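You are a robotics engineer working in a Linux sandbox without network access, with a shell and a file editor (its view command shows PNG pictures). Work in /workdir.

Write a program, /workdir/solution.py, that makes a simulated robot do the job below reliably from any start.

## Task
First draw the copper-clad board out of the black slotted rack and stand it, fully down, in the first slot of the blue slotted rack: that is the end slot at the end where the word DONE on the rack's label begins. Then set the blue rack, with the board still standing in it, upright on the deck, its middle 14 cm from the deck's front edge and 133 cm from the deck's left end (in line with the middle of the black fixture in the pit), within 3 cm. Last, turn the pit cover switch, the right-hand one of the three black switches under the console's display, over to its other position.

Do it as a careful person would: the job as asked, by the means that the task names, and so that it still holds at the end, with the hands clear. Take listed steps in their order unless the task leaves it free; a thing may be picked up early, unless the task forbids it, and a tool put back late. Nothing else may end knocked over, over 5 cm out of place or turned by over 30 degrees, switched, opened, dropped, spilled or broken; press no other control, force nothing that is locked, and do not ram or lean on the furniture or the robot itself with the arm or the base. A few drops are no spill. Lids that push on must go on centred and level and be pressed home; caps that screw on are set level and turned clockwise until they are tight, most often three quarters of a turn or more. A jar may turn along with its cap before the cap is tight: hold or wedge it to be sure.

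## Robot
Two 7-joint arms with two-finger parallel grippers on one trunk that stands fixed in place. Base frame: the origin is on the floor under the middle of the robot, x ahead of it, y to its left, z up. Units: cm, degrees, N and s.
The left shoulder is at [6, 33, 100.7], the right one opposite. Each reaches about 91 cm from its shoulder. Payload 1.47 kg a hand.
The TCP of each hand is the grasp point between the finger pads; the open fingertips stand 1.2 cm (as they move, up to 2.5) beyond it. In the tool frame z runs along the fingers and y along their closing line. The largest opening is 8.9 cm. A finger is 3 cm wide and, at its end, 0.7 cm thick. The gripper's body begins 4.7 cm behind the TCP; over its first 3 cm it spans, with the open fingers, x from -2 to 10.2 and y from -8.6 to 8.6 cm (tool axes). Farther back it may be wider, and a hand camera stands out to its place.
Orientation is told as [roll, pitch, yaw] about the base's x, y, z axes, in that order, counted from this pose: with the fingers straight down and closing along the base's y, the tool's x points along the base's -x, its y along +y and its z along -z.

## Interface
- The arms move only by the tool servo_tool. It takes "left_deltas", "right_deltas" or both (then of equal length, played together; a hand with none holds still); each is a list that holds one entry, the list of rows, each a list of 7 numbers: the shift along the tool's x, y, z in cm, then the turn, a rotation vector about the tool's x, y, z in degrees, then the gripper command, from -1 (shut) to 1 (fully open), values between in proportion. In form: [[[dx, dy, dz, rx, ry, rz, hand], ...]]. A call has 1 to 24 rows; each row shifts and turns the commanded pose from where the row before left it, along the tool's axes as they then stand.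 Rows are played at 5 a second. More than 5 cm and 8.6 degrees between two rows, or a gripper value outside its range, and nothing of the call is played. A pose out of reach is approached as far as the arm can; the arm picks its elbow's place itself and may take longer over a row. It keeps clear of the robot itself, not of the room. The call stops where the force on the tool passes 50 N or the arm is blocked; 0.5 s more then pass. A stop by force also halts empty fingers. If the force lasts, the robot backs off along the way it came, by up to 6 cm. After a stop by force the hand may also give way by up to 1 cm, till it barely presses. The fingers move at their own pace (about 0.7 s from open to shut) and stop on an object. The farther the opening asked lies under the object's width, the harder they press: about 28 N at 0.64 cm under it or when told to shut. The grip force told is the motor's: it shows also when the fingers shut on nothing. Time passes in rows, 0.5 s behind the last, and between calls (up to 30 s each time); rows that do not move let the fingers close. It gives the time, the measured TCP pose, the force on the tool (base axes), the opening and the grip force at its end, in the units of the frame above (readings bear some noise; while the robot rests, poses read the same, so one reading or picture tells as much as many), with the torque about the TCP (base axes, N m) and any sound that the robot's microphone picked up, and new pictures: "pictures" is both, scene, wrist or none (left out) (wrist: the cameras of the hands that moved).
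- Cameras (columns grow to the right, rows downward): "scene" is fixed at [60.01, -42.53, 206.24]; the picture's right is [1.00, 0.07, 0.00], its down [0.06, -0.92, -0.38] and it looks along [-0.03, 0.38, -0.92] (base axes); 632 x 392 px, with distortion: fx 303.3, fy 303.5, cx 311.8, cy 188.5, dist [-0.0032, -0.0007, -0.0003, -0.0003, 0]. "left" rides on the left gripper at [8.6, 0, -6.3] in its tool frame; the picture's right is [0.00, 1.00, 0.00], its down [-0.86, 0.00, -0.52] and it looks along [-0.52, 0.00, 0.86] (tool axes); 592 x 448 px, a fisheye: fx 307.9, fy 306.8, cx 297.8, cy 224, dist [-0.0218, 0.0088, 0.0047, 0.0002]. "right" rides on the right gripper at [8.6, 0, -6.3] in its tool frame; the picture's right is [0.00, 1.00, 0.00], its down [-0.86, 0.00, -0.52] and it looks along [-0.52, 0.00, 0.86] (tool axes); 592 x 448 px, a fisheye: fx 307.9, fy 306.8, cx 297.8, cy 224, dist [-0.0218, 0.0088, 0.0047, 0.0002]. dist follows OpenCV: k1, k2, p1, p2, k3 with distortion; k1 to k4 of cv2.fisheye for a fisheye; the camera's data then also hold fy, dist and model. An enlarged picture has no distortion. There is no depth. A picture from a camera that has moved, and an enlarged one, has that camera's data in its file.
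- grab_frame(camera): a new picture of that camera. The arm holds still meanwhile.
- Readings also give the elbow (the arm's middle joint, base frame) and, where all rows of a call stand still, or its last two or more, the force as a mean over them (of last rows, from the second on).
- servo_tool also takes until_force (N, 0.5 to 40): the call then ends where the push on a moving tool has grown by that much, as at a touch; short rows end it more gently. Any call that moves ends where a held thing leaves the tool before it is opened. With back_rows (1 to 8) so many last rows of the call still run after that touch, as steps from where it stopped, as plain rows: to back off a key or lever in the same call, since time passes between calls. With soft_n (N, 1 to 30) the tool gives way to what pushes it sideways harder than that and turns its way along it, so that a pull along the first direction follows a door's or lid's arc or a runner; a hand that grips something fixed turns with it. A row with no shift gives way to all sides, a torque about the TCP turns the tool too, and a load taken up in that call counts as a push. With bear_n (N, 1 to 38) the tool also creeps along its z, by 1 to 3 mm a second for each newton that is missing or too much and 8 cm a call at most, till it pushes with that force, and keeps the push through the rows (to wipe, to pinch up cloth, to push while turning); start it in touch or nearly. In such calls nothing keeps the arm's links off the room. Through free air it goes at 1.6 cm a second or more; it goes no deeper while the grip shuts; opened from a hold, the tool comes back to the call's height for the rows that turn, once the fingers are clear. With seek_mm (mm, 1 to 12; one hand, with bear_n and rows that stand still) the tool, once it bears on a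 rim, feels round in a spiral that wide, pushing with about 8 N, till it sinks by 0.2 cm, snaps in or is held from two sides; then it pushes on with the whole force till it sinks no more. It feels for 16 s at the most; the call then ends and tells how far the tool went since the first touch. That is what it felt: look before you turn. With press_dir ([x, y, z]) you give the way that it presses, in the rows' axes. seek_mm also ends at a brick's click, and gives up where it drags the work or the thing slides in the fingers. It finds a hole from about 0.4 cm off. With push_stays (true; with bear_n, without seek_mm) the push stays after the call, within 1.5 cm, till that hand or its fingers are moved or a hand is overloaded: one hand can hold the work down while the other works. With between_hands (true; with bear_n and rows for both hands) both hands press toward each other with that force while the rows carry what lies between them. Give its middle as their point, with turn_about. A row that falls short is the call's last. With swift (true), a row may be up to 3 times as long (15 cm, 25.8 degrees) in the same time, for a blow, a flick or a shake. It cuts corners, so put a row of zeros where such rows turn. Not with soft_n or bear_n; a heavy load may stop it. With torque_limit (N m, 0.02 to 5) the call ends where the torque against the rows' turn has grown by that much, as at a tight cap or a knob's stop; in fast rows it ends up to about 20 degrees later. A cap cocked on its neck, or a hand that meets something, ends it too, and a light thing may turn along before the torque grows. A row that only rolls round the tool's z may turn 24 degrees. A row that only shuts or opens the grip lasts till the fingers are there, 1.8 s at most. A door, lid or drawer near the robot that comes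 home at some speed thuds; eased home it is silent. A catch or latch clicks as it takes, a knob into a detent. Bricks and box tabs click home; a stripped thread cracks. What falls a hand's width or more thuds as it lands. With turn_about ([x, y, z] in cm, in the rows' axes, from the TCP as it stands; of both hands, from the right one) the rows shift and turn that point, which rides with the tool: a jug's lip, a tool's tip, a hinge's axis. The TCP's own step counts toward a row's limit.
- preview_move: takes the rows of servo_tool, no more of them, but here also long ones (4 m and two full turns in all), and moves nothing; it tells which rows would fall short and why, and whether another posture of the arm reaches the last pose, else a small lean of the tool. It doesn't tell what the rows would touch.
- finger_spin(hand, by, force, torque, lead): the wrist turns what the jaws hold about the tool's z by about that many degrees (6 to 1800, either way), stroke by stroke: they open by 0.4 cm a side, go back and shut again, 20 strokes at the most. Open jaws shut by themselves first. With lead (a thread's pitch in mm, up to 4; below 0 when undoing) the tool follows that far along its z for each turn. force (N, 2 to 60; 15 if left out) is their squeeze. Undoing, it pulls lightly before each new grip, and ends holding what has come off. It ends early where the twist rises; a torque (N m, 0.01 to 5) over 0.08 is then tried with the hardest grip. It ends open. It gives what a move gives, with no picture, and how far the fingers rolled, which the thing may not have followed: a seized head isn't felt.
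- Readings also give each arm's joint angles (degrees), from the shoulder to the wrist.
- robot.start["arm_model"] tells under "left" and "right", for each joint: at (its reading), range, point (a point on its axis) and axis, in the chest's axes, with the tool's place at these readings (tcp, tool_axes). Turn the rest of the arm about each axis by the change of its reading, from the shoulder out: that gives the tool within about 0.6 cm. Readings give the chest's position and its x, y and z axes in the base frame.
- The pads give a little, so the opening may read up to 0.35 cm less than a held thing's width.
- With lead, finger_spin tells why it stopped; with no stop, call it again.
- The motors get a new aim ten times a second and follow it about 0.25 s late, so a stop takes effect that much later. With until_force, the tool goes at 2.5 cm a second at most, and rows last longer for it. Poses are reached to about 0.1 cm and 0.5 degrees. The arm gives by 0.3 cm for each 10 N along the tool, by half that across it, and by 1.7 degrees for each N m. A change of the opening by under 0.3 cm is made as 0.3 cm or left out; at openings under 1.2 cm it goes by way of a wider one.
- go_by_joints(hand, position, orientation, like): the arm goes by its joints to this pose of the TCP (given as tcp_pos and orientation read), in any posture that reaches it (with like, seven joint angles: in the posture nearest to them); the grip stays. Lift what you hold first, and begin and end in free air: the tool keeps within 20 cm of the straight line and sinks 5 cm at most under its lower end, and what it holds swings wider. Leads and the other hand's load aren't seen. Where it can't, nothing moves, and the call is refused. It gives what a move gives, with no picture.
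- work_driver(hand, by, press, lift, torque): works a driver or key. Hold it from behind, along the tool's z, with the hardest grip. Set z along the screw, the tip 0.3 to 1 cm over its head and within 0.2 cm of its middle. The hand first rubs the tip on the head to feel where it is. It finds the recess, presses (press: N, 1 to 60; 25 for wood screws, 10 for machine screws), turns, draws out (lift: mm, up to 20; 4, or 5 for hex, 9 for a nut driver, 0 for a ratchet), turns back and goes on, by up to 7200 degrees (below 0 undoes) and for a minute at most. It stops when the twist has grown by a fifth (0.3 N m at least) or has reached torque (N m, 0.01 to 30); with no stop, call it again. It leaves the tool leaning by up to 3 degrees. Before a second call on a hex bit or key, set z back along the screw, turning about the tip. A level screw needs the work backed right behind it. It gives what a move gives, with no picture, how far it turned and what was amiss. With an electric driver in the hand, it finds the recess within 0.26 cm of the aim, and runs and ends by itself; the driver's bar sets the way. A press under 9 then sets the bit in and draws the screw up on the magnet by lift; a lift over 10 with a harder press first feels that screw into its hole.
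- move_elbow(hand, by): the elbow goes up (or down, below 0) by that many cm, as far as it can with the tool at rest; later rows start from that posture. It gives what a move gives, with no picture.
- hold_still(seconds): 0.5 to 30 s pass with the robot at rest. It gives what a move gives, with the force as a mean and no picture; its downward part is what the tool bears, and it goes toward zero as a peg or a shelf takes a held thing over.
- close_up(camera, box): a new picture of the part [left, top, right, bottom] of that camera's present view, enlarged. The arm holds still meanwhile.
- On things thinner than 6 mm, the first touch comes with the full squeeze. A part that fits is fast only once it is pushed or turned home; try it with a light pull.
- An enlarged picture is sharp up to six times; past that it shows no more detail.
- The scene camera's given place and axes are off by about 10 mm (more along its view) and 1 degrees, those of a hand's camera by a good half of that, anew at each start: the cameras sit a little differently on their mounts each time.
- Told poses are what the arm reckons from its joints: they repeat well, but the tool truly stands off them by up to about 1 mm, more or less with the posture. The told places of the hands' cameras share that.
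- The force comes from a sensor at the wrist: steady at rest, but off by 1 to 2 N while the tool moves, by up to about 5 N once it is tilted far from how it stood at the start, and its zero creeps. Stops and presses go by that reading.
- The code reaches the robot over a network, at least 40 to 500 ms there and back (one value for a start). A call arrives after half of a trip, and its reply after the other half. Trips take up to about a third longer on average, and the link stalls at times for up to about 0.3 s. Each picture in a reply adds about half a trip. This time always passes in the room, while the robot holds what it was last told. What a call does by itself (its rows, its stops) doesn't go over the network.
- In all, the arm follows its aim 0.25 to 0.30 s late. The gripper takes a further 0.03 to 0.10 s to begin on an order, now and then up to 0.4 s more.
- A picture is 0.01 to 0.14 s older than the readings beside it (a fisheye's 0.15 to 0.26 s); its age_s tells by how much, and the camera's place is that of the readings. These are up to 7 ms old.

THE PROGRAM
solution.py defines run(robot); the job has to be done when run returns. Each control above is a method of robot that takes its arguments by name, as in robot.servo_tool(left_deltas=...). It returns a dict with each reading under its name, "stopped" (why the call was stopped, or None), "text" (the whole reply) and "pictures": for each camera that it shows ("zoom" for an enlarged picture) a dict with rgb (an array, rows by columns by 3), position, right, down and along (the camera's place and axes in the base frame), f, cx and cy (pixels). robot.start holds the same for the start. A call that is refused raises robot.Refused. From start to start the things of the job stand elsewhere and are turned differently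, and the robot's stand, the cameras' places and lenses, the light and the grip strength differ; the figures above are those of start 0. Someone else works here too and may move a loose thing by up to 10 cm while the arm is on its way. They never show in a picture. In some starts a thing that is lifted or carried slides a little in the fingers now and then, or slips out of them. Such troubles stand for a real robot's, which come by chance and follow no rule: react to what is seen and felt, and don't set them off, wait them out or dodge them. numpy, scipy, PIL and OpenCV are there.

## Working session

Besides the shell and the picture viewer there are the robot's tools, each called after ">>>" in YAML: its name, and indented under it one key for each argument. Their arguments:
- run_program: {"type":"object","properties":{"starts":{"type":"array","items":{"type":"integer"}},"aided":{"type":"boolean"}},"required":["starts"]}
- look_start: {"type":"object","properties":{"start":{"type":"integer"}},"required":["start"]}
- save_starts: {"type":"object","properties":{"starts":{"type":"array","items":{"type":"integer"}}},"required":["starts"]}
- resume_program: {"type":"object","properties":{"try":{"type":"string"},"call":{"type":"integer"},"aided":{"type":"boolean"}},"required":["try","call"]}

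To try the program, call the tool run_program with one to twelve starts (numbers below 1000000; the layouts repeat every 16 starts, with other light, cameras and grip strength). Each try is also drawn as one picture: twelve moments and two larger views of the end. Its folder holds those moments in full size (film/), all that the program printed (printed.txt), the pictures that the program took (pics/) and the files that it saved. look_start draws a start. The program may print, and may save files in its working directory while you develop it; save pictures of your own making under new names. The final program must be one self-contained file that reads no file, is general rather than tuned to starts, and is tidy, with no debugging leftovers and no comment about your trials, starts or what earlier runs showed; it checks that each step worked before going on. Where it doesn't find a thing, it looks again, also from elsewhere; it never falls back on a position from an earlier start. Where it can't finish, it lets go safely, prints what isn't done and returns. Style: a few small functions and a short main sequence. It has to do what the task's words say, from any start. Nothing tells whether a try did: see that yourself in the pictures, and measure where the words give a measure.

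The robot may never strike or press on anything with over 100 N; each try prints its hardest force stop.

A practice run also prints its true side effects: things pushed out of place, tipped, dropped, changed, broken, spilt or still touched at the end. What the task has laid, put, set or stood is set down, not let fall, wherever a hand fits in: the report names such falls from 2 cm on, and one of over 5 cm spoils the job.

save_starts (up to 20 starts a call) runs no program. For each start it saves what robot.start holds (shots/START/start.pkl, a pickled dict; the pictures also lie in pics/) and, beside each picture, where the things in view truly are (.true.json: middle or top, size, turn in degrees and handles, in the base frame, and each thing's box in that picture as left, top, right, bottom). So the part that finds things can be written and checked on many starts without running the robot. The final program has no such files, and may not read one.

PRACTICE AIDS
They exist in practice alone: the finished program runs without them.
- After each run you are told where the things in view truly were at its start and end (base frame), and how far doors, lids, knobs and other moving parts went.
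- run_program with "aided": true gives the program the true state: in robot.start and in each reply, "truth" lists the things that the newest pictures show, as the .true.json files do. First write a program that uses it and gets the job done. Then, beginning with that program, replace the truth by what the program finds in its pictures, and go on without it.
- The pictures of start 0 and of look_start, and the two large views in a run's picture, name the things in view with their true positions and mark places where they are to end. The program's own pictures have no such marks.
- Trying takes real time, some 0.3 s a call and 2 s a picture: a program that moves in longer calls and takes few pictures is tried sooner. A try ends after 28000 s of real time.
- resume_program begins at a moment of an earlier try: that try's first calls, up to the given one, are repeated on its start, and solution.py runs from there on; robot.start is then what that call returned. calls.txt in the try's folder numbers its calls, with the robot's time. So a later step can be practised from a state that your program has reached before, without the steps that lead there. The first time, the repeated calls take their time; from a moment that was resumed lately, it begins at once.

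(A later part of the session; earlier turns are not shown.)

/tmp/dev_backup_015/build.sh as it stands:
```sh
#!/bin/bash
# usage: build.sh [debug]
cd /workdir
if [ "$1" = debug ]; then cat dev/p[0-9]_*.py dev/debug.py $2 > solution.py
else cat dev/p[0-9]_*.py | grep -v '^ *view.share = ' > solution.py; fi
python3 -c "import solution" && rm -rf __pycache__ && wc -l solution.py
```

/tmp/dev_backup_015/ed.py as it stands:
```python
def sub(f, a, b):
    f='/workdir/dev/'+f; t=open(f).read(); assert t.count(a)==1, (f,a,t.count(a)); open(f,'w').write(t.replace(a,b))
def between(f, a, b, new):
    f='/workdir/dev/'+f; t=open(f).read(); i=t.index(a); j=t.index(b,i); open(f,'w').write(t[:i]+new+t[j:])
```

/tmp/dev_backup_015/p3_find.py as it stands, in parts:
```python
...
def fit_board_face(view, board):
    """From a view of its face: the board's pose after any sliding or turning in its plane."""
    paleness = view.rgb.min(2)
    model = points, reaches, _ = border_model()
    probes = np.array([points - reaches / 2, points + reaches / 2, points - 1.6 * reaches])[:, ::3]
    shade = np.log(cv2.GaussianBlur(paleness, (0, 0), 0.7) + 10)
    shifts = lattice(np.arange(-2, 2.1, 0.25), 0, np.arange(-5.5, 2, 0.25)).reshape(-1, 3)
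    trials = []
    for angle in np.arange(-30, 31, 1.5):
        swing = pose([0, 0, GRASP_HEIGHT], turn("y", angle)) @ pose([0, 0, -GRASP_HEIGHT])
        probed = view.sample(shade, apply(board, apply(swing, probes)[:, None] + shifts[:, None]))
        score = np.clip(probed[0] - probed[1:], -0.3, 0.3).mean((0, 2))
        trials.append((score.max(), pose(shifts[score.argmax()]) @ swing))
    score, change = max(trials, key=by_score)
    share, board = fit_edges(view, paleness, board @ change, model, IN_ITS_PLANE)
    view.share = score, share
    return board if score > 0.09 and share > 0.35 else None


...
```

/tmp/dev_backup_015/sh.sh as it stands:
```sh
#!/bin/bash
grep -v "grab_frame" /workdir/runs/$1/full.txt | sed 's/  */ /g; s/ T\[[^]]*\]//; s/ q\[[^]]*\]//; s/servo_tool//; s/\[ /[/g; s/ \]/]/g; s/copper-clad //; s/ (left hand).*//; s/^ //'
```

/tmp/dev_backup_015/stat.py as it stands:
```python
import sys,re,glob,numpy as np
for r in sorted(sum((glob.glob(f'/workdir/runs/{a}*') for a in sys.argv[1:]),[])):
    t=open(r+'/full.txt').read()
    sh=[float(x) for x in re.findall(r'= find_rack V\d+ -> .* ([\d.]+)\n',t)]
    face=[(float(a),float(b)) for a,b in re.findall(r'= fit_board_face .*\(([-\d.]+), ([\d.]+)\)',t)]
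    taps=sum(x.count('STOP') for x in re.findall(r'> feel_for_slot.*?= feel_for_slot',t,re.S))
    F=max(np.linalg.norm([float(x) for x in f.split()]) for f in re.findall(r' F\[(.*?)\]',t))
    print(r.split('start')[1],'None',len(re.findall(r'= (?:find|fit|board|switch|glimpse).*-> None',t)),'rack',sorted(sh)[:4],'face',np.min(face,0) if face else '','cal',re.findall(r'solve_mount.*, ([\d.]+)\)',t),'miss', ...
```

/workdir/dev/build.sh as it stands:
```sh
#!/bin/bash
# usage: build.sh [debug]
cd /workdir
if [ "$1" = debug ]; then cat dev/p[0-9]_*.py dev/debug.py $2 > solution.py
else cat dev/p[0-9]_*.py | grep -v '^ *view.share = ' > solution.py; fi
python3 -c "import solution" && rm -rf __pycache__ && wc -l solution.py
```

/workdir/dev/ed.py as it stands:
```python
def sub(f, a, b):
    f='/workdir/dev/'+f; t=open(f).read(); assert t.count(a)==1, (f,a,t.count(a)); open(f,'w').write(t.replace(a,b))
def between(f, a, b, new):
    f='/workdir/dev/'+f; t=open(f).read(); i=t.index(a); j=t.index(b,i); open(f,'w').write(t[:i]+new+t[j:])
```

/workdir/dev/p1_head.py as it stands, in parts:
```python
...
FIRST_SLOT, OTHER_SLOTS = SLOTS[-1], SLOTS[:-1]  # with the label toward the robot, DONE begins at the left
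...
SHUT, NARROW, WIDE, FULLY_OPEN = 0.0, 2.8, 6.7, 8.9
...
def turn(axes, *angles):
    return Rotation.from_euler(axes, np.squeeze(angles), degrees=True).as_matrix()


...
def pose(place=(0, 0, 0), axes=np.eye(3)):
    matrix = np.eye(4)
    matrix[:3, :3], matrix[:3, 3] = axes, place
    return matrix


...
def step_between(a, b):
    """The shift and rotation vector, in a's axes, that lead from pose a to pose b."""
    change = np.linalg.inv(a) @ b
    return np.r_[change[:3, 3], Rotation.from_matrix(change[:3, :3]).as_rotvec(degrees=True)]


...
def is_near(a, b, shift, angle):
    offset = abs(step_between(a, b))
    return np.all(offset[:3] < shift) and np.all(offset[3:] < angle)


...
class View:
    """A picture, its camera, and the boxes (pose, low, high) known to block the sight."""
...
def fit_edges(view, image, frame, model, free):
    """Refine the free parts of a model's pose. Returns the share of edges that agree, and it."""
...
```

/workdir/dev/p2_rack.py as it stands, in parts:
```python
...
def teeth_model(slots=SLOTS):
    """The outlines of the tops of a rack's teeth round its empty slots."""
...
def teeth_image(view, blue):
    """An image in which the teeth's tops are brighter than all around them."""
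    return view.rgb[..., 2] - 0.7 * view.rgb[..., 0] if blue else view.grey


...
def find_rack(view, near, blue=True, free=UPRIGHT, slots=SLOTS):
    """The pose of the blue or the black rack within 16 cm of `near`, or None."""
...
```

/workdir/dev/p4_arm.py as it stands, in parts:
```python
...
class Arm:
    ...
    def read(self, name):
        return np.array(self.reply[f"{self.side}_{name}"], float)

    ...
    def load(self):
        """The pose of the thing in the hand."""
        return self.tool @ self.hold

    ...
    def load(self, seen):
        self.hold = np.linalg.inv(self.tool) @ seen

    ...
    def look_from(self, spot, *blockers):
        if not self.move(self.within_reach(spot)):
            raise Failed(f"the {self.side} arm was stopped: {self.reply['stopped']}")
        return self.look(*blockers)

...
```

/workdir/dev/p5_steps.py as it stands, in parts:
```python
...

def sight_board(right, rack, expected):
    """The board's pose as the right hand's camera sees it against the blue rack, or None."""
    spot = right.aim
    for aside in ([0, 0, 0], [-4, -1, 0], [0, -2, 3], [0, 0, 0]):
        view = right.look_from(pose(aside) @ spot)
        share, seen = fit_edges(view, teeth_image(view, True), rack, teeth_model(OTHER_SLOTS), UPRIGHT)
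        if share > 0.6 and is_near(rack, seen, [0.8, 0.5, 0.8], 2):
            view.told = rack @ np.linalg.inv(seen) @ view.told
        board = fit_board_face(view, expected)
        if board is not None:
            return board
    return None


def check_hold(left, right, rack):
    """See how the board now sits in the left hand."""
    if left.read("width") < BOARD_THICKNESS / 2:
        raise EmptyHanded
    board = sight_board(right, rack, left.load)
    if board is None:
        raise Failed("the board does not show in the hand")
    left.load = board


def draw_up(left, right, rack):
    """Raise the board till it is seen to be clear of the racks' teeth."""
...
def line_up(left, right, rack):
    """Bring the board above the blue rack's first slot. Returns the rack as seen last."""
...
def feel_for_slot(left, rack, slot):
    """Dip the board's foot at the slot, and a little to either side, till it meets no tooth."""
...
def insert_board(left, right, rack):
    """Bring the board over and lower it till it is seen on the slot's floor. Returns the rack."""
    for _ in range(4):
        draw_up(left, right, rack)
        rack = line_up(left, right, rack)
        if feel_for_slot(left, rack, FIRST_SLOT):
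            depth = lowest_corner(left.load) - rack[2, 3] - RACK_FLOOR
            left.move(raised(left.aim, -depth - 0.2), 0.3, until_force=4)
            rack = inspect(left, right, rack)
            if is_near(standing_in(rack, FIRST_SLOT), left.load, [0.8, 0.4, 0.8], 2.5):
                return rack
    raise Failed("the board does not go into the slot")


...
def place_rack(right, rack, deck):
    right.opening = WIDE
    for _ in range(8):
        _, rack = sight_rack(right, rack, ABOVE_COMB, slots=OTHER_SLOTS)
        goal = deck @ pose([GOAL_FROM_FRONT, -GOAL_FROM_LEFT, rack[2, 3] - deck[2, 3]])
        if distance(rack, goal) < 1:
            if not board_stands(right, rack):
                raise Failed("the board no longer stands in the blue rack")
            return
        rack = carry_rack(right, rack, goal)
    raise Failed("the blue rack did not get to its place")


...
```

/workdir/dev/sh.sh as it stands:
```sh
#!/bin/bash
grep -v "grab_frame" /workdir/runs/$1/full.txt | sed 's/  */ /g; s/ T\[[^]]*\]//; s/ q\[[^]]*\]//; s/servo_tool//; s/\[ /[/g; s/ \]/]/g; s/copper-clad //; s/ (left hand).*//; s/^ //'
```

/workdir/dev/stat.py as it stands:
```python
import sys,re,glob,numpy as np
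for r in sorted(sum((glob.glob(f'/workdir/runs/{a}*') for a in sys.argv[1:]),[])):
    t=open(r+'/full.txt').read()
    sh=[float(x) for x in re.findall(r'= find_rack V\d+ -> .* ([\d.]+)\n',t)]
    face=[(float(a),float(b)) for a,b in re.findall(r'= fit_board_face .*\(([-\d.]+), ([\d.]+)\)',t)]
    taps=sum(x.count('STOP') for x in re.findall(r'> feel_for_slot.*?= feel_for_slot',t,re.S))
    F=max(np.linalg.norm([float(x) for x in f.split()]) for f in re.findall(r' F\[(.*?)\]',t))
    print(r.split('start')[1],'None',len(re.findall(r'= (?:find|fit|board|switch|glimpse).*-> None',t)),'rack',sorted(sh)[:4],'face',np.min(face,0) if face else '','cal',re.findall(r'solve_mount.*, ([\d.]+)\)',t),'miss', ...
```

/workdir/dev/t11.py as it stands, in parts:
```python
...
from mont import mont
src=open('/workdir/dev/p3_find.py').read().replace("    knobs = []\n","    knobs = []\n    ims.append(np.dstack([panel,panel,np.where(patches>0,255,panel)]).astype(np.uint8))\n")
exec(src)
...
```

```bash
cd /workdir && cp dev/clean_017.py solution.py; python3 dev/stat.py 020; dev/sh.sh 020_start605445 | grep solve_mount;  dev/sh.sh 020_start605445 | sed -n '/> hover_over/,/= insert_board/p' | grep -v -E "^(>|= sight_board)" | cut -c1-125 | head -60
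```

```text
605445 None 2 rack [0.633, 0.733, 0.895, 0.915] face [0.161 0.781] cal ['0.199', '0.358'] miss 0 stops 2 F7 reach 0
88351 None 0 rack [0.797, 0.799, 0.947, 0.956] face [0.189 0.766] cal ['0.278', '0.228'] miss 0 stops 1 F7 reach 0
= solve_mount -> (P[0.33 -0.28 0.09 0.22 0.44 0.48], P[53.4 -6.47 85.93 0. 0. -0.2], 0.199) 
= solve_mount -> (P[-0.22 0.65 0.57 0.1 -0.79 0.92], P[53.6 -6.28 86.27 0. 0. -0.83], 0.358) 
#39  left t=87.8 [54.95 23.38 105.5] [-0.1 24.9 -179.9] F[0.7 0.5 -0.5] w2.75 
= find_rack V17 -> P[55. 15.94 85.92 0. 0. -0.18] 0.938
= board_slot V17 -> 7.500 (0.964, 7.800, 0.394)
= hover_over_board -> (P[55. 15.94 85.92 0. 0. -0.18], 7.500) 
#41  left t=91.4 [54.94 23.37 105.52] [-0.1 24.9 -179.9] F[0.8 0.5 -0.5] w2.75 
#42  left t=95.9 [54.89 23.38 97.68] [-0.1 24.9 -179.9] F[1.1 0.4 -0.3] w2.75 4
#43  left t=97.7 [54.89 23.4 97.69] [-0.2 24.9 180.] F[1.1 1.1 -0.2] w0.11 
TRUE board [55. 23.4 93.7 4.5 0.]
= take_board -> None 
#44  left t=101.5 [54.8 23.37 105.44] [-0.1 24.9 -179.9] F[1. 0.5 -1.9] w0.11 
TRUE board [54.9 23.4 101.4 4.5 0.]
#45  right t=103.1 [53.51 -18.58 113.01] [0.2 -35.2 89.2] F[0.1 0.2 0.3] w8.89 
= fit_board_face V18 -> P[55.59 23.38 101.76 0.09 0.26 0.14] (0.234, 0.969)
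= draw_up -> None 
#47  left t=109.7 [53.74 11.59 105.22] [-0.1 24.9 179.6] F[1.1 0.7 -1.8] w0.11 2.5
TRUE board [53.8 11.6 101.2 4.5 0.]
#48  left t=115.1 [52.73 1.34 105.] [-0.1 24.8 179.1] F[0.8 0.8 -1.8] w0.11 2.5
TRUE board [52.9 1.4 101. 4.5 0.]
TRUE board [52.8 1.3 101. 4.5 0.]
= fit_board_edge V19 -> P[53.51 1.24 101.32 0.09 0.36 -0.89] (0.966, [-0.09 -0.03])
= find_rack V19 -> P[53.41 -6.46 85.96 0. 0. -0.18] 0.936
#50  right t=118.9 [53.52 -18.58 113.01] [0.2 -35.2 89.2] F[-0.3 0.2 0.2] w8.89 
= fit_board_face V20 -> P[53.24 1.25 101.5 0.09 0.49 -0.89] (0.245, 0.953)
= line_up -> P[53.41 -6.46 85.96 0. 0. -0.18] 
#52  left t=122.2 [52.71 1.16 103.22] [-0.1 24.8 179.6] F[1.3 0.5 -1.7] w0.11 2.5
TRUE board [52.8 1.2 99.2 4.5 0.]
#53  left t=123.6 [52.88 1.16 102.93] [0.1 25.6 -179.7] F[1.1 0.6 -1.9] w0.11 
TRUE board [53.1 1.2 98.9 4.5 0.]
#54  left t=125.1 [52.88 1.15 102.97] [0.1 25.5 179.8] F[1. 0.5 -2.1] w0.11 
TRUE board [53.1 1.2 99. 4.5 0.]
#55  left t=128.8 [52.96 1.13 101.51] [0.1 25.5 179.7] F[0.8 0.5 -1.6] w0.11 2.5
TRUE board [53.1 1.1 97.5 4.5 0.]
= feel_for_slot -> True 
#56  left t=132.7 [52.95 1.15 97.75] [0.1 25.5 179.7] F[1.1 0.4 -1.5] w0.11 4 STOP stopped in row 16
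TRUE board [53.1 1.1 93.7 4.5 0.]
= fit_board_edge V21 -> P[53.51 1.04 94.25 -0.09 -0.21 -0.45] (0.967, [-0.01 -0.07])
= find_rack V21 -> P[53.37 -6.47 85.96 0. 0. -0.13] 0.975
#58  right t=136.3 [53.52 -18.59 113.01] [0.2 -35.2 89.2] F[0.2 0.4 0.2] w8.89 
TRUE board [53.1 1.1 93.8 4.5 0.]
= fit_board_face V22 -> P[53.44 1.04 94.25 -0.09 0.34 -0.45] (0.161, 0.781)
= insert_board -> P[53.37 -6.47 85.96 0. 0. -0.13] 
```

```bash
cd /workdir && cat > dev/regtest.py <<'E'
import sys,re,glob,pickle,time,numpy as np
from multiprocessing import Pool
sys.path.insert(0,'/workdir/dev'); import clean_017 as S
np.set_printoptions(precision=2,suppress=True)
def P(s):
    v=[float(x) for x in s.split()]; return S.pose(v[:3],S.turn('xyz',*v[3:]))
def one(r):
    t=open(r+'/full.txt').read(); L=pickle.load(open(r+'/log.pkl','rb')); rack=None; out=[]
    for line in t.split('\n'):
        m=re.search(r'= (?:calibrate|find_rack V\d+) +-> P\[(.*?)\]',line)
        if m:
            p=P(m.group(1))
            no=re.search(r'V(\d+)',line)
            blue = not no or all(c[2].get('blue',True) for c in L[int(no.group(1))].get('calls',[]) if c[0]=='find_rack')
            if blue: rack=p
        m=re.search(r'= fit_board_face V(\d+)',line)
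        if m:
            e=L[int(m.group(1))]; v=S.View(e['pic'],e['mount'],e['blockers'])
            sh,seen=S.fit_edges(v,S.teeth_image(v,True),rack,S.teeth_model(S.OTHER_SLOTS),S.UPRIGHT)
            ok=sh>0.6 and S.is_near(rack,seen,[.8,.5,.8],2)
            t0=time.time(); f=S.find_rack(v,rack,slots=S.OTHER_SLOTS); dt=time.time()-t0
            out.append((r.split('/')[-1],int(m.group(1)),bool(ok),round(sh,2),S.step_between(rack,seen)[[0,1,2,5]],None if f is None else S.step_between(rack,f)[[0,1,2,5]],dt))
    return out
if __name__=='__main__':
    runs=sorted(sum((glob.glob(f'/workdir/runs/{a}*') for a in sys.argv[1:]),[]))
    res=sum(Pool(4).map(one,runs),[])
    print(len(res),'views; old rejected',sum(not x[2] for x in res),'; find_rack None',sum(x[5] is None for x in res),'time',np.mean([x[6] for x in res]))
    for x in res:
        if not x[2] or x[5] is None or abs(x[4][0]-x[5][0])>0.05: print(*x[:6])
    a=np.array([x[5] for x in res if x[5] is not None]); print('slot slips',np.sum(abs(a[:,1])>0.5)); a[:,1]-=a[:,1].round(); print('max',abs(a).max(0),'std',a.std(0))
E
nproc; OMP_NUM_THREADS=1 python3 dev/regtest.py 015 016 018 020
```

```text
2
154 views; old rejected 9 ; find_rack None 0 time 2.4819427341609805
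015_start411 19 False 0.96 [-0.01 -0.77  0.26 -0.45] [-0.01  0.25  0.25 -0.46]
015_start411 21 False 0.97 [ 0.03 -0.71  0.27 -0.48] [ 0.04  0.29  0.27 -0.49]
015_start411 22 False 0.97 [ 0.02 -0.71  0.27 -0.48] [ 0.03  0.3   0.27 -0.49]
015_start411 24 False 0.96 [-0.02 -0.72  0.27 -0.45] [-0.01  0.29  0.27 -0.46]
015_start411 26 False 0.97 [ 0.03 -0.74  0.25 -0.47] [ 0.03  0.27  0.25 -0.48]
015_start411 27 False 0.94 [ 0.03 -0.74  0.25 -0.47] [ 0.03  0.27  0.24 -0.46]
020_start605445 20 False 0.94 [ 0.22 -0.89  0.45 -0.61] [ 0.23  1.12  0.43 -0.62]
020_start605445 22 False 0.96 [ 0.26 -0.88  0.45 -0.67] [ 0.27  0.12  0.44 -0.68]
020_start605445 23 False 0.96 [ 0.24 -0.9   0.42 -0.65] [ 0.25  0.11  0.41 -0.66]
slot slips 5
max [0.27 0.3  0.44 0.91] std [0.1  0.1  0.1  0.27]
```

```bash
cd /workdir/dev && python3 - <<'E'
from ed import *
between('p5_steps.py', "def sight_board(", "def check_hold(", '''def tie_to_rack(view, rack):
    """Correct a camera's place by the few mm by which it sees the blue rack off its known pose."""
    seen = find_rack(view, rack, slots=OTHER_SLOTS)
    if seen is not None:
        miscounted_slots = round(step_between(seen, rack)[1])
        seen = seen @ pose([0, miscounted_slots, 0])
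        if is_near(rack, seen, 1.2, 2.5):
            view.told = rack @ np.linalg.inv(seen) @ view.told


def sight_board(right, rack, expected):
    """The board's pose as the right hand's camera sees it against the blue rack, or None."""
    spot = right.aim
    for aside in ([0, 0, 0], [-4, -1, 0], [0, -2, 3], [0, 0, 0]):
        view = right.look_from(pose(aside) @ spot)
        tie_to_rack(view, rack)
        board = fit_board_face(view, expected)
        if board is not None:
            return board
    return None


''')
sub('p5_steps.py', """    for _ in range(4):
        draw_up(left, right, rack)
        rack = line_up(left, right, rack)
        if feel_for_slot(left, rack, FIRST_SLOT):""", """    for lengthwise in (0, 0, 0.3, -0.3, 0, 0.55, -0.55):
        draw_up(left, right, rack)
        rack = line_up(left, right, rack)
        if feel_for_slot(left, rack @ pose([lengthwise, 0, 0]), FIRST_SLOT):""")
sub('p5_steps.py', """    right.opening = WIDE
    for _ in range(8):""", """    right.opening = WIDE
    for _ in range(12):""")
E
./sh.sh 020_start605445 | grep -B3 -A2 -E "(find|fit|board_slot|switch_pixel|glimpse).*None" | cut -c1-130; ./build.sh debug
```

```text
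TRUE waiting rack [55. 16. 89. 0. -9.]
#2 go_by_joints left t=9.7 [41.99 14.96 121.98] [-0.2 24.8 -179.8] F[1. 0.5 -0.4] w8.89 
#4 close_up V1 {'camera': 'scene', 'box': [237, 138, 400, 301]}
= find_rack V1 -> None 0.633
= glimpse_blue_rack -> None 
#5  left t=15.4 [49.78 -5.01 114.76] [0.3 25.2 179.9] F[0.9 0.5 -0.5] w8.89 
= find_rack V2 -> P[53.03 -5.83 86.04 0.45 -0. 0.25] 0.974
1033 solution.py
```

>>> run_program:
  starts: [605445,411]
  aided: true

```text
start 605445: the program ran to its end; ended at 259 s after 113 calls; force stops 0; side effects: none; picture: runs/021_start605445/film.png
truly, at the start (base frame, cm): copper-clad board middle [55.0, 23.6, 93.7], turned -90.0 degrees; first slot of the done rack top [53.4, 1.1, 86.7], turned -90.0 degrees; done rack middle [53.4, -6.4, 89.0], turned -90.0 degrees; front deck top [45.0, -30.0, 86.0], turned -90.0 degrees; first cover switch middle [80.7, 5.0, 105.0], turned to 0.0 degrees (shut 0.0, open 60.0); waiting rack middle [55.0, 16.0, 89.0], turned -90.0 degrees
truly, at the end (base frame, cm): copper-clad board middle [45.4, -25.6, 93.7], turned 90.0 degrees; first slot of the done rack top [45.4, -25.5, 86.7], turned -90.0 degrees; done rack middle [45.4, -33.0, 89.0], turned -90.0 degrees; front deck top [45.0, -30.0, 86.0], turned -90.0 degrees; first cover switch middle [80.7, 5.0, 105.0], turned to 59.9 degrees (shut 0.0, open 60.0); first stop button middle [80.0, 4.5, 95.2], slid to 0.0 (shut 0.0, open 0.5); first vacuum switch middle [80.7, 15.0, 105.0], turned to 0.0 degrees (shut 0.0, open 60.0); first reset button middle [81.2, 11.0, 95.2], slid to -0.0 (shut 0.0, open 0.4); first start button middle [81.2, 17.0, 95.2], slid to -0.0 (shut 0.0, open 0.4); waiting rack middle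 [55.0, 15.9, 89.0], turned -90.0 degrees; first pattern switch middle [80.7, 25.0, 105.0], turned to 0.0 degrees (shut 0.0, open 60.0); first mains switch middle [80.7, 25.0, 95.2], turned to 90.0 degrees (shut 0.0, open 90.0); first pit shutter middle [72.0, -29.6, 85.7], slid to 19.98 (shut 20.0, open 0.0); first hood door middle [85.0, -32.6, 105.5], turned to 0.0 degrees (shut 0.0, open 110.0); first chuck fixture middle [72.2, -33.3, 77.8], slid to 0.0 (shut 0.0, open 32.3)
truly, parts that move: first cover switch turns from 0 (shut) to 60 (open) degrees: 0 at the start, 0 to 60 on the way, 59.9 at the end; first filter cupboard latch turns from 0 (shut) to 90 (open) degrees: 0 at the start, 0 to 0 on the way, 0 at the end; first vacuum switch turns from 0 (shut) to 60 (open) degrees: 0 at the start, 0 to 0 on the way, 0 at the end; first pattern switch turns from 0 (shut) to 60 (open) degrees: 0 at the start, 0 to 0 on the way, 0 at the end; first stop button slides from 0 (shut) to 5 (open) mm: 0 at the start, 0 to 0 on the way, 0 at the end; first supply cupboard latch turns from 0 (shut) to 90 (open) degrees: 0 at the start, 0 to 0 on the way, 0 at the end; first reset button slides from 0 (shut) to 4 (open) mm: -0 at the start, -0 to -0 on the way, -0 at the end; first start button slides from 0 (shut) to 4 (open) mm: -0 at the start, -0 to -0 on the way, -0 at the end
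The job is done.
{'n': 113, 'solve_mount': 2, 'take_board': 1, 'line_up': 1, 'draw_up': 1, 'carry_rack': 1, 'read_switch': 2} 37

start 411: the program ran to its end; ended at 213 s after 111 calls; force stops 0; side effects: none; picture: runs/021_start411/film.png
truly, at the start (base frame, cm): copper-clad board middle [55.0, 18.6, 93.7], turned -90.0 degrees; first slot of the done rack top [52.7, -12.1, 86.7], turned -90.0 degrees; done rack middle [52.7, -19.6, 89.0], turned -90.0 degrees; front deck top [45.0, -35.0, 86.0], turned -90.0 degrees; first cover switch middle [80.7, 0.0, 105.0], turned to 0.0 degrees (shut 0.0, open 60.0); waiting rack middle [55.0, 11.0, 89.0], turned -90.0 degrees
truly, at the end (base frame, cm): copper-clad board middle [45.3, -30.6, 93.7], turned -89.0 degrees; first slot of the done rack top [45.3, -30.7, 86.7], turned -90.0 degrees; done rack middle [45.3, -38.2, 89.0], turned -90.0 degrees; front deck top [45.0, -35.0, 86.0], turned -90.0 degrees; first cover switch middle [80.7, 0.0, 105.0], turned to 60.0 degrees (shut 0.0, open 60.0); first stop button middle [80.0, -0.5, 95.2], slid to 0.0 (shut 0.0, open 0.5); first vacuum switch middle [80.7, 10.0, 105.0], turned to 0.0 degrees (shut 0.0, open 60.0); first reset button middle [81.2, 6.0, 95.2], slid to -0.0 (shut 0.0, open 0.4); first start button middle [81.2, 12.0, 95.2], slid to -0.0 (shut 0.0, open 0.4); waiting rack middle [55.0, 10.9, 89.0], turned -90.0 degrees; first pattern switch middle [80.7, 20.0, 105.0], turned to 0.0 degrees (shut 0.0, open 60.0); first mains switch middle [80.7, 20.0, 95.2], turned to 90.0 degrees (shut 0.0, open 90.0); first pit shutter middle [72.0, -34.6, 85.7], slid to 19.98 (shut 20.0, open 0.0); first hood door middle [85.0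, -37.6, 105.5], turned to 0.0 degrees (shut 0.0, open 110.0); first chuck fixture middle [72.2, -38.3, 77.8], slid to 0.0 (shut 0.0, open 32.3)
truly, parts that move: first cover switch turns from 0 (shut) to 60 (open) degrees: 0 at the start, 0 to 60 on the way, 60 at the end; first filter cupboard latch turns from 0 (shut) to 90 (open) degrees: 0 at the start, 0 to 0 on the way, 0 at the end; first pattern switch turns from 0 (shut) to 60 (open) degrees: 0 at the start, 0 to 0 on the way, 0 at the end; first vacuum switch turns from 0 (shut) to 60 (open) degrees: 0 at the start, 0 to 0 on the way, 0 at the end; first supply cupboard latch turns from 0 (shut) to 90 (open) degrees: 0 at the start, 0 to 0 on the way, 0 at the end; first stop button slides from 0 (shut) to 5 (open) mm: 0 at the start, 0 to 0 on the way, 0 at the end; first reset button slides from 0 (shut) to 4 (open) mm: -0 at the start, -0 to -0 on the way, -0 at the end; first hood door turns from 0 (shut) to 110 (open) degrees: 0 at the start, 0 to 0 on the way, 0 at the end
The job is done.
{'n': 111, 'solve_mount': 2, 'take_board': 1, 'line_up': 1, 'draw_up': 1, 'carry_rack': 1, 'read_switch': 2} 36
```

```bash
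cd /workdir; python3 dev/stat.py 021; for s in 605445 411; do dev/sh.sh 021_start$s | sed -n '/> line_up/,/= insert_board/p' | grep -E "TRUE|fit_board_face|find_rack" | cut -c1-100 | tail -11; done
cat > dev/bias.py <<'E'
_face = fit_board_face
def fit_board_face(view, board):
    r = _face(view, board)
    return None if r is None else pose([0.55, 0, 0]) @ r
E
dev/build.sh debug dev/bias.py
```

```text
411 None 0 rack [0.797, 0.917, 0.923, 0.929] face [0.169 0.766] cal ['0.221', '0.244'] miss 0 stops 1 F7 reach 0
605445 None 2 rack [0.635, 0.74, 0.891, 0.902] face [0.166 0.625] cal ['0.200', '0.339'] miss 0 stops 2 F7 reach 0
= find_rack V20 -> P[53.49 -5.37 86.44 0. 0. -1.34] 0.967
= fit_board_face V20 -> P[52.73 1.1 100.71 0.18 -0.14 -0.87] (0.252, 0.938)
TRUE board [53.2 1.2 99.5 4.5 0.]
TRUE board [53.3 1.1 99.4 4.5 0.]
TRUE board [53.4 1.1 97.9 4.5 0.]
TRUE board [53.4 1.1 93.7 4.5 0.]
TRUE board [53.4 1.1 93.8 4.5 0.]
= find_rack V21 -> P[53.41 -6.55 85.89 0. 0. 0.25] 0.939
TRUE board [53.4 1.1 93.7 4.5 0.]
= find_rack V22 -> P[53.47 -6.38 86.44 0. 0. -1.36] 0.967
= fit_board_face V22 -> P[53.38 0.98 93.62 0.27 -0.02 0.03] (0.166, 0.797)
TRUE board [52.6 -12.2 100.8 4.5 0.]
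= find_rack V18 -> P[52.83 -19.74 85.92 0. 0. 0.6] 0.917
= find_rack V19 -> P[52.78 -19.47 86.18 0. 0. -0.11] 0.989
= fit_board_face V19 -> P[52.7 -12.32 100.75 -0.27 0.05 0.66] (0.262, 0.969)
TRUE board [52.8 -12.5 99.6 4.5 0.]
TRUE board [52.7 -12.1 99.4 4.5 0.]
TRUE board [52.7 -12.1 98. 4.5 0.]
TRUE board [52.7 -12.2 93.7 4.5 0.]
= find_rack V20 -> P[52.82 -19.71 85.87 0. 0. 0.64] 0.929
= find_rack V21 -> P[52.77 -19.47 86.17 0. 0. -0.1] 0.992
= fit_board_face V21 -> P[52.76 -12.26 93.54 -0.27 -0.26 0.69] (0.169, 0.766)
1037 solution.py
```

>>> run_program:
  starts: [605445]
  aided: true

```text
start 605445: the program ran to its end; ended at 347 s after 160 calls; force stops 0; side effects: none; picture: runs/022_start605445/film.png
truly, at the start (base frame, cm): copper-clad board middle [55.0, 23.6, 93.7], turned -90.0 degrees; first slot of the done rack top [53.4, 1.1, 86.7], turned -90.0 degrees; done rack middle [53.4, -6.4, 89.0], turned -90.0 degrees; front deck top [45.0, -30.0, 86.0], turned -90.0 degrees; first cover switch middle [80.7, 5.0, 105.0], turned to 0.0 degrees (shut 0.0, open 60.0); waiting rack middle [55.0, 16.0, 89.0], turned -90.0 degrees
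truly, at the end (base frame, cm): copper-clad board middle [44.9, -25.9, 93.7], turned -90.0 degrees; first slot of the done rack top [45.2, -26.0, 86.7], turned -90.0 degrees; done rack middle [45.2, -33.5, 89.0], turned -90.0 degrees; front deck top [45.0, -30.0, 86.0], turned -90.0 degrees; first cover switch middle [80.7, 5.0, 105.0], turned to 60.0 degrees (shut 0.0, open 60.0); first stop button middle [80.0, 4.5, 95.2], slid to 0.0 (shut 0.0, open 0.5); first vacuum switch middle [80.7, 15.0, 105.0], turned to 0.0 degrees (shut 0.0, open 60.0); first reset button middle [81.2, 11.0, 95.2], slid to -0.0 (shut 0.0, open 0.4); first start button middle [81.2, 17.0, 95.2], slid to -0.0 (shut 0.0, open 0.4); waiting rack middle [55.0, 16.0, 89.0], turned -90.0 degrees; first pattern switch middle [80.7, 25.0, 105.0], turned to 0.0 degrees (shut 0.0, open 60.0); first mains switch middle [80.7, 25.0, 95.2], turned to 90.0 degrees (shut 0.0, open 90.0); first pit shutter middle [72.0, -29.6, 85.7], slid to 19.98 (shut 20.0, open 0.0); first hood door middle [85.0, -32.6, 105.5], turned to 0.0 degrees (shut 0.0, open 110.0); first chuck fixture middle [72.2, -33.3, 77.8], slid to 0.0 (shut 0.0, open 32.3)
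truly, parts that move: first cover switch turns from 0 (shut) to 60 (open) degrees: 0 at the start, 0 to 60 on the way, 60 at the end; first filter cupboard latch turns from 0 (shut) to 90 (open) degrees: 0 at the start, 0 to 0 on the way, 0 at the end; first vacuum switch turns from 0 (shut) to 60 (open) degrees: 0 at the start, 0 to 0 on the way, 0 at the end; first pattern switch turns from 0 (shut) to 60 (open) degrees: 0 at the start, 0 to 0 on the way, 0 at the end; first stop button slides from 0 (shut) to 5 (open) mm: 0 at the start, 0 to 0 on the way, 0 at the end; first supply cupboard latch turns from 0 (shut) to 90 (open) degrees: 0 at the start, 0 to 0 on the way, 0 at the end; first reset button slides from 0 (shut) to 4 (open) mm: -0 at the start, -0 to -0 on the way, -0 at the end; first start button slides from 0 (shut) to 4 (open) mm: -0 at the start, -0 to -0 on the way, -0 at the end
The board is not in the hand; looking for it.
The job is done.
{'n': 160, 'solve_mount': 2, 'take_board': 2, 'line_up': 3, 'draw_up': 3, 'carry_rack': 1, 'read_switch': 2} 52
```

```bash
cd /workdir; dev/build.sh; dev/sh.sh 022_start605445 | sed -n '/> insert_board/,/= insert_board/p' | grep -A2 -E "= feel_for_slot" | cut -c1-110; dev/sh.sh 022_start605445 | grep -E "fit_board_face" | cut -c1-100
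```

```text
967 solution.py
= feel_for_slot -> True 
#74  left t=166.0 [52.55 1.06 101.19] [0. 24.6 179.7] F[0.8 0.5 -2.] w0.11 4 STOP stopped in row 7
TRUE board [52.8 1.1 96.8 4.5 0.]
--
= feel_for_slot -> True 
#93  left t=202.1 [52.55 1.14 101.12] [0.1 25.5 -179.9] F[0.9 0.5 -1.8] w0.11 4 STOP stopped in row 7
TRUE board [52.8 1.1 96.8 4.5 0.]
--
= feel_for_slot -> True 
#107  left t=232.0 [52.7 1.06 98.75] [0. 26.7 -179.9] F[1. 0.5 -1.7] w0.11 4 STOP stopped in row 15
TRUE board [53.1 1.1 93.8 4.5 0.]
= fit_board_face V18 -> None (0.080, 0.312)
= fit_board_face V19 -> None (0.077, 0.281)
= fit_board_face V20 -> P[54.86 1.19 93.71 -0. -27.6 -0.96] (0.092, 0.359)
= fit_board_face V23 -> P[55.92 23.48 101.28 0.09 -0.01 -0.26] (0.241, 0.953)
= fit_board_face V25 -> P[52.49 1.33 100.78 0.09 -0.03 -1.36] (0.245, 0.953)
= fit_board_face V27 -> P[52.85 1. 96.89 -0. 0.97 -0.37] (0.189, 0.875)
= fit_board_face V28 -> P[52.86 1.07 101.12 -0. 1.09 -0.27] (0.243, 0.969)
= fit_board_face V30 -> P[52.8 0.98 100.91 0.09 -0.17 -0.29] (0.240, 0.953)
= fit_board_face V32 -> P[52.84 1.09 96.82 -0.09 0.97 -0.25] (0.189, 0.906)
= fit_board_face V33 -> P[52.8 1.12 101.12 -0.18 0.91 -0.29] (0.243, 0.969)
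= fit_board_face V35 -> P[52.88 1. 100.97 -0.08 -0.25 -0.13] (0.245, 0.953)
= fit_board_face V37 -> P[53.12 0.91 93.87 0.01 -0.54 -0.03] (0.173, 0.766)
= fit_board_face V38 -> P[53.15 1.01 93.6 0. 0.17 -0.14] (0.196, 0.828)
= fit_board_face V41 -> P[45.16 -25.91 94.05 -0. 0.18 -0.84] (0.172, 0.812)
```

```bash
cd /workdir; dev/sh.sh 022_start605445 | sed -n '/> take_board/,/= hover_over_board/p' | head -42 | cut -c1-230; grep -h "= fit_board_face" runs/01[3-9]*/full.txt runs/02*/full.txt | sed 's/.*-> \(None\|P\).* (\(.*\), \(.*\))/\1 \2 \3/' | sort -k2 -n | head -24 | tr '\n' ';'
```

```text
> take_board
#41  left t=86.5 [55. 23.3 105.38] [0.1 24.6 179.8] F[1. 0.8 -0.5] w2.75 
#42  left t=91.0 [54.8 23.33 97.66] [0.1 24.6 179.8] F[1. 0.5 -0.5] w2.75 4
#43  left t=92.7 [54.81 23.35 97.67] [-0.1 24.6 179.8] F[1. 1.3 -0.4] w0.11 
TRUE board [55. 23.4 93.7 4.5 0.]
= take_board -> None 
> insert_board
> draw_up
#44  left t=96.0 [54.86 23.36 105.] [0.1 24.6 179.9] F[0.8 0.5 -0.7] w0.0 STOP stopped in row 13
TRUE board [55.3 23.6 93.7 4.4 0.]
#45  left t=97.7 [54.87 23.35 105.05] [0.1 24.6 179.9] F[1.2 0.6 -0.8] w2.79 
#46  left t=99.5 [54.87 23.42 113.03] [0.1 24.6 179.9] F[1.1 0.6 -0.8] w2.79 
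#47  left t=101.4 [50.04 23.77 118.23] [0.1 25. 179.2] F[0.9 0.4 -0.7] w8.89 
> board_stands
#48  right t=102.8 [53.36 -18.65 113.01] [0.3 -35. 89.] F[0. 0.2 0.2] w8.89 
> sight_board
#49  right t=104.3 [53.36 -18.65 113.01] [0.3 -35. 89.] F[-0.1 0.2 -0.1] w8.89 
= find_rack V18 -> P[53.58 -6.37 86.37 0. 0. -0.94] 0.983
= fit_board_face V18 -> None (0.080, 0.312)
#51  right t=108.2 [49.36 -19.66 113.03] [0.2 -35. 89.] F[-0.1 0.5 0.4] w8.89 
= find_rack V19 -> P[53.59 -6.38 86.33 0. 0. -0.93] 0.969
= fit_board_face V19 -> None (0.077, 0.281)
#53  right t=112.0 [53.4 -20.63 116.05] [0.3 -34.9 89.1] F[0.2 0.2 0.2] w8.89 
= find_rack V20 -> P[53.56 -6.33 86.33 0. 0. -0.9] 0.972
= fit_board_face V20 -> P[54.86 1.19 93.71 -0. -27.6 -0.96] (0.092, 0.359)
= sight_board -> P[55.41 1.19 93.71 -0. -27.6 -0.96] 
= board_stands -> False 
> search_black_rack
#55  left t=115.9 [52.46 20.78 109.91] [0. 25.2 179.7] F[1. 1. -0.6] w8.89 
= find_rack V21 -> P[55.01 15.93 85.98 0. 0. -0.18] 0.760
= search_black_rack -> P[55.01 15.93 85.98 0. 0. -0.18] 
> hover_over_board
#57  left t=119.4 [54.99 23.49 105.55] [-0.1 25.1 179.7] F[0.6 0.5 -0.4] w2.75 
= find_rack V22 -> P[55. 15.92 85.98 0. 0. -0.15] 0.943
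= board_slot V22 -> 7.500 (0.967, 7.900, 0.392)
= hover_over_board -> (P[55. 15.92 85.98 0. 0. -0.15], 7.500) 
> take_board
#59  left t=123.6 [54.99 23.48 105.58] [-0.1 25.1 179.7] F[0.7 0.5 -0.5] w2.75 
#60  left t=128.1 [54.96 23.44 97.78] [-0.1 25.1 179.7] F[1.2 0.7 -0.5] w2.75 4
#61  left t=129.7 [54.96 23.43 97.8] [-0.1 25.1 179.7] F[1. 0.5 -0.3] w0.11 
TRUE board [55.3 23.4 93.7 4.5 0.]
= take_board -> None 
None 0.067 0.109;None 0.067 0.281;None 0.069 0.203;None 0.069 0.219;None 0.071 0.328;None 0.073 0.156;None 0.073 0.188;None 0.077 0.281;None 0.080 0.312;None 0.084 0.250;P 0.092 0.359;P 0.145 0.734;P 0.150 0.797;P 0.157 0.781;P 0.160 0.750;P 0.160 0.781;P 0.160 0.781;P 0.161 0.781;P 0.163 0.688;P 0.163 0.781;P 0.166 0.781;P 0.166 0.797;P 0.166 0.844;P 0.167 0.781;
```

```bash
cd /workdir; grep "= fit_board_face" runs/*/full.txt | grep -E "\([0-9.]+, [0-9.]+\)" | sed 's/runs.\(.*\).full.txt.*-> \(None\|P\).* (\(.*\), \(.*\))/\2 \3 \4 \1/' | grep ^P > /tmp/f.txt; wc -l /tmp/f.txt; sort -k2 -n /tmp/f.txt | head -12 | tr '\n' ';'; echo; sort -k3 -n /tmp/f.txt | head -12 | tr '\n' ';'; echo; grep -l "not in the hand" runs/*/printed.txt; ls runs | wc -l
```

```text
421 /tmp/f.txt
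P 0.092 0.359 022_start605445;P 0.144 0.812 011_start12;P 0.145 0.734 015_start420;P 0.150 0.797 013_start209;P 0.157 0.781 015_start418;P 0.160 0.750 013_start210;P 0.160 0.781 013_start219;P 0.160 0.781 016_start512;P 0.161 0.781 020_start605445;P 0.162 0.609 012_start103;P 0.162 0.750 012_start105;P 0.162 0.797 011_start10;
P 0.092 0.359 022_start605445;P 0.187 0.422 010_start10;P 0.189 0.453 010_start5;P 0.191 0.500 010_start2;P 0.189 0.531 015_start419;P 0.191 0.578 014_start305;P 0.195 0.578 018_start7013;P 0.186 0.594 015_start417;P 0.206 0.594 015_start414;P 0.162 0.609 012_start103;P 0.181 0.609 015_start411;P 0.185 0.609 013_start212;
runs/014_start305/printed.txt
runs/014_start311/printed.txt
runs/022_start605445/printed.txt
110
```

```bash
cd /workdir/dev && python3 - <<'E'
from ed import *
sub('p3_find.py', "score > 0.09 and share > 0.35", "score > 0.11 and share > 0.35")
E
./build.sh && cp ../solution.py clean_023.py && grep -n -E "share =.*view|_face =|pickle|truth" ../solution.py; tail -18 ../solution.py
```

```text
967 solution.py

# ---------------------------------------------------------------- the job

def run(robot):
    left, right = Arm(robot, "left"), Arm(robot, "right")
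    to_do = ["stand the board in the blue rack", "place the blue rack", "turn the pit cover switch"]
    try:
        rack, deck = look_round(robot, left, right)
        rack = move_board(left, right, rack, deck)
        to_do.pop(0)
        place_rack(right, rack, deck)
        to_do.pop(0)
        turn_switch(left, deck)
        print("The job is done.")
    except (Failed, robot.Refused) as reason:
        print(f"Not done: {', '.join(to_do)} ({reason}).")
        left.let_go()
        right.let_go()
```

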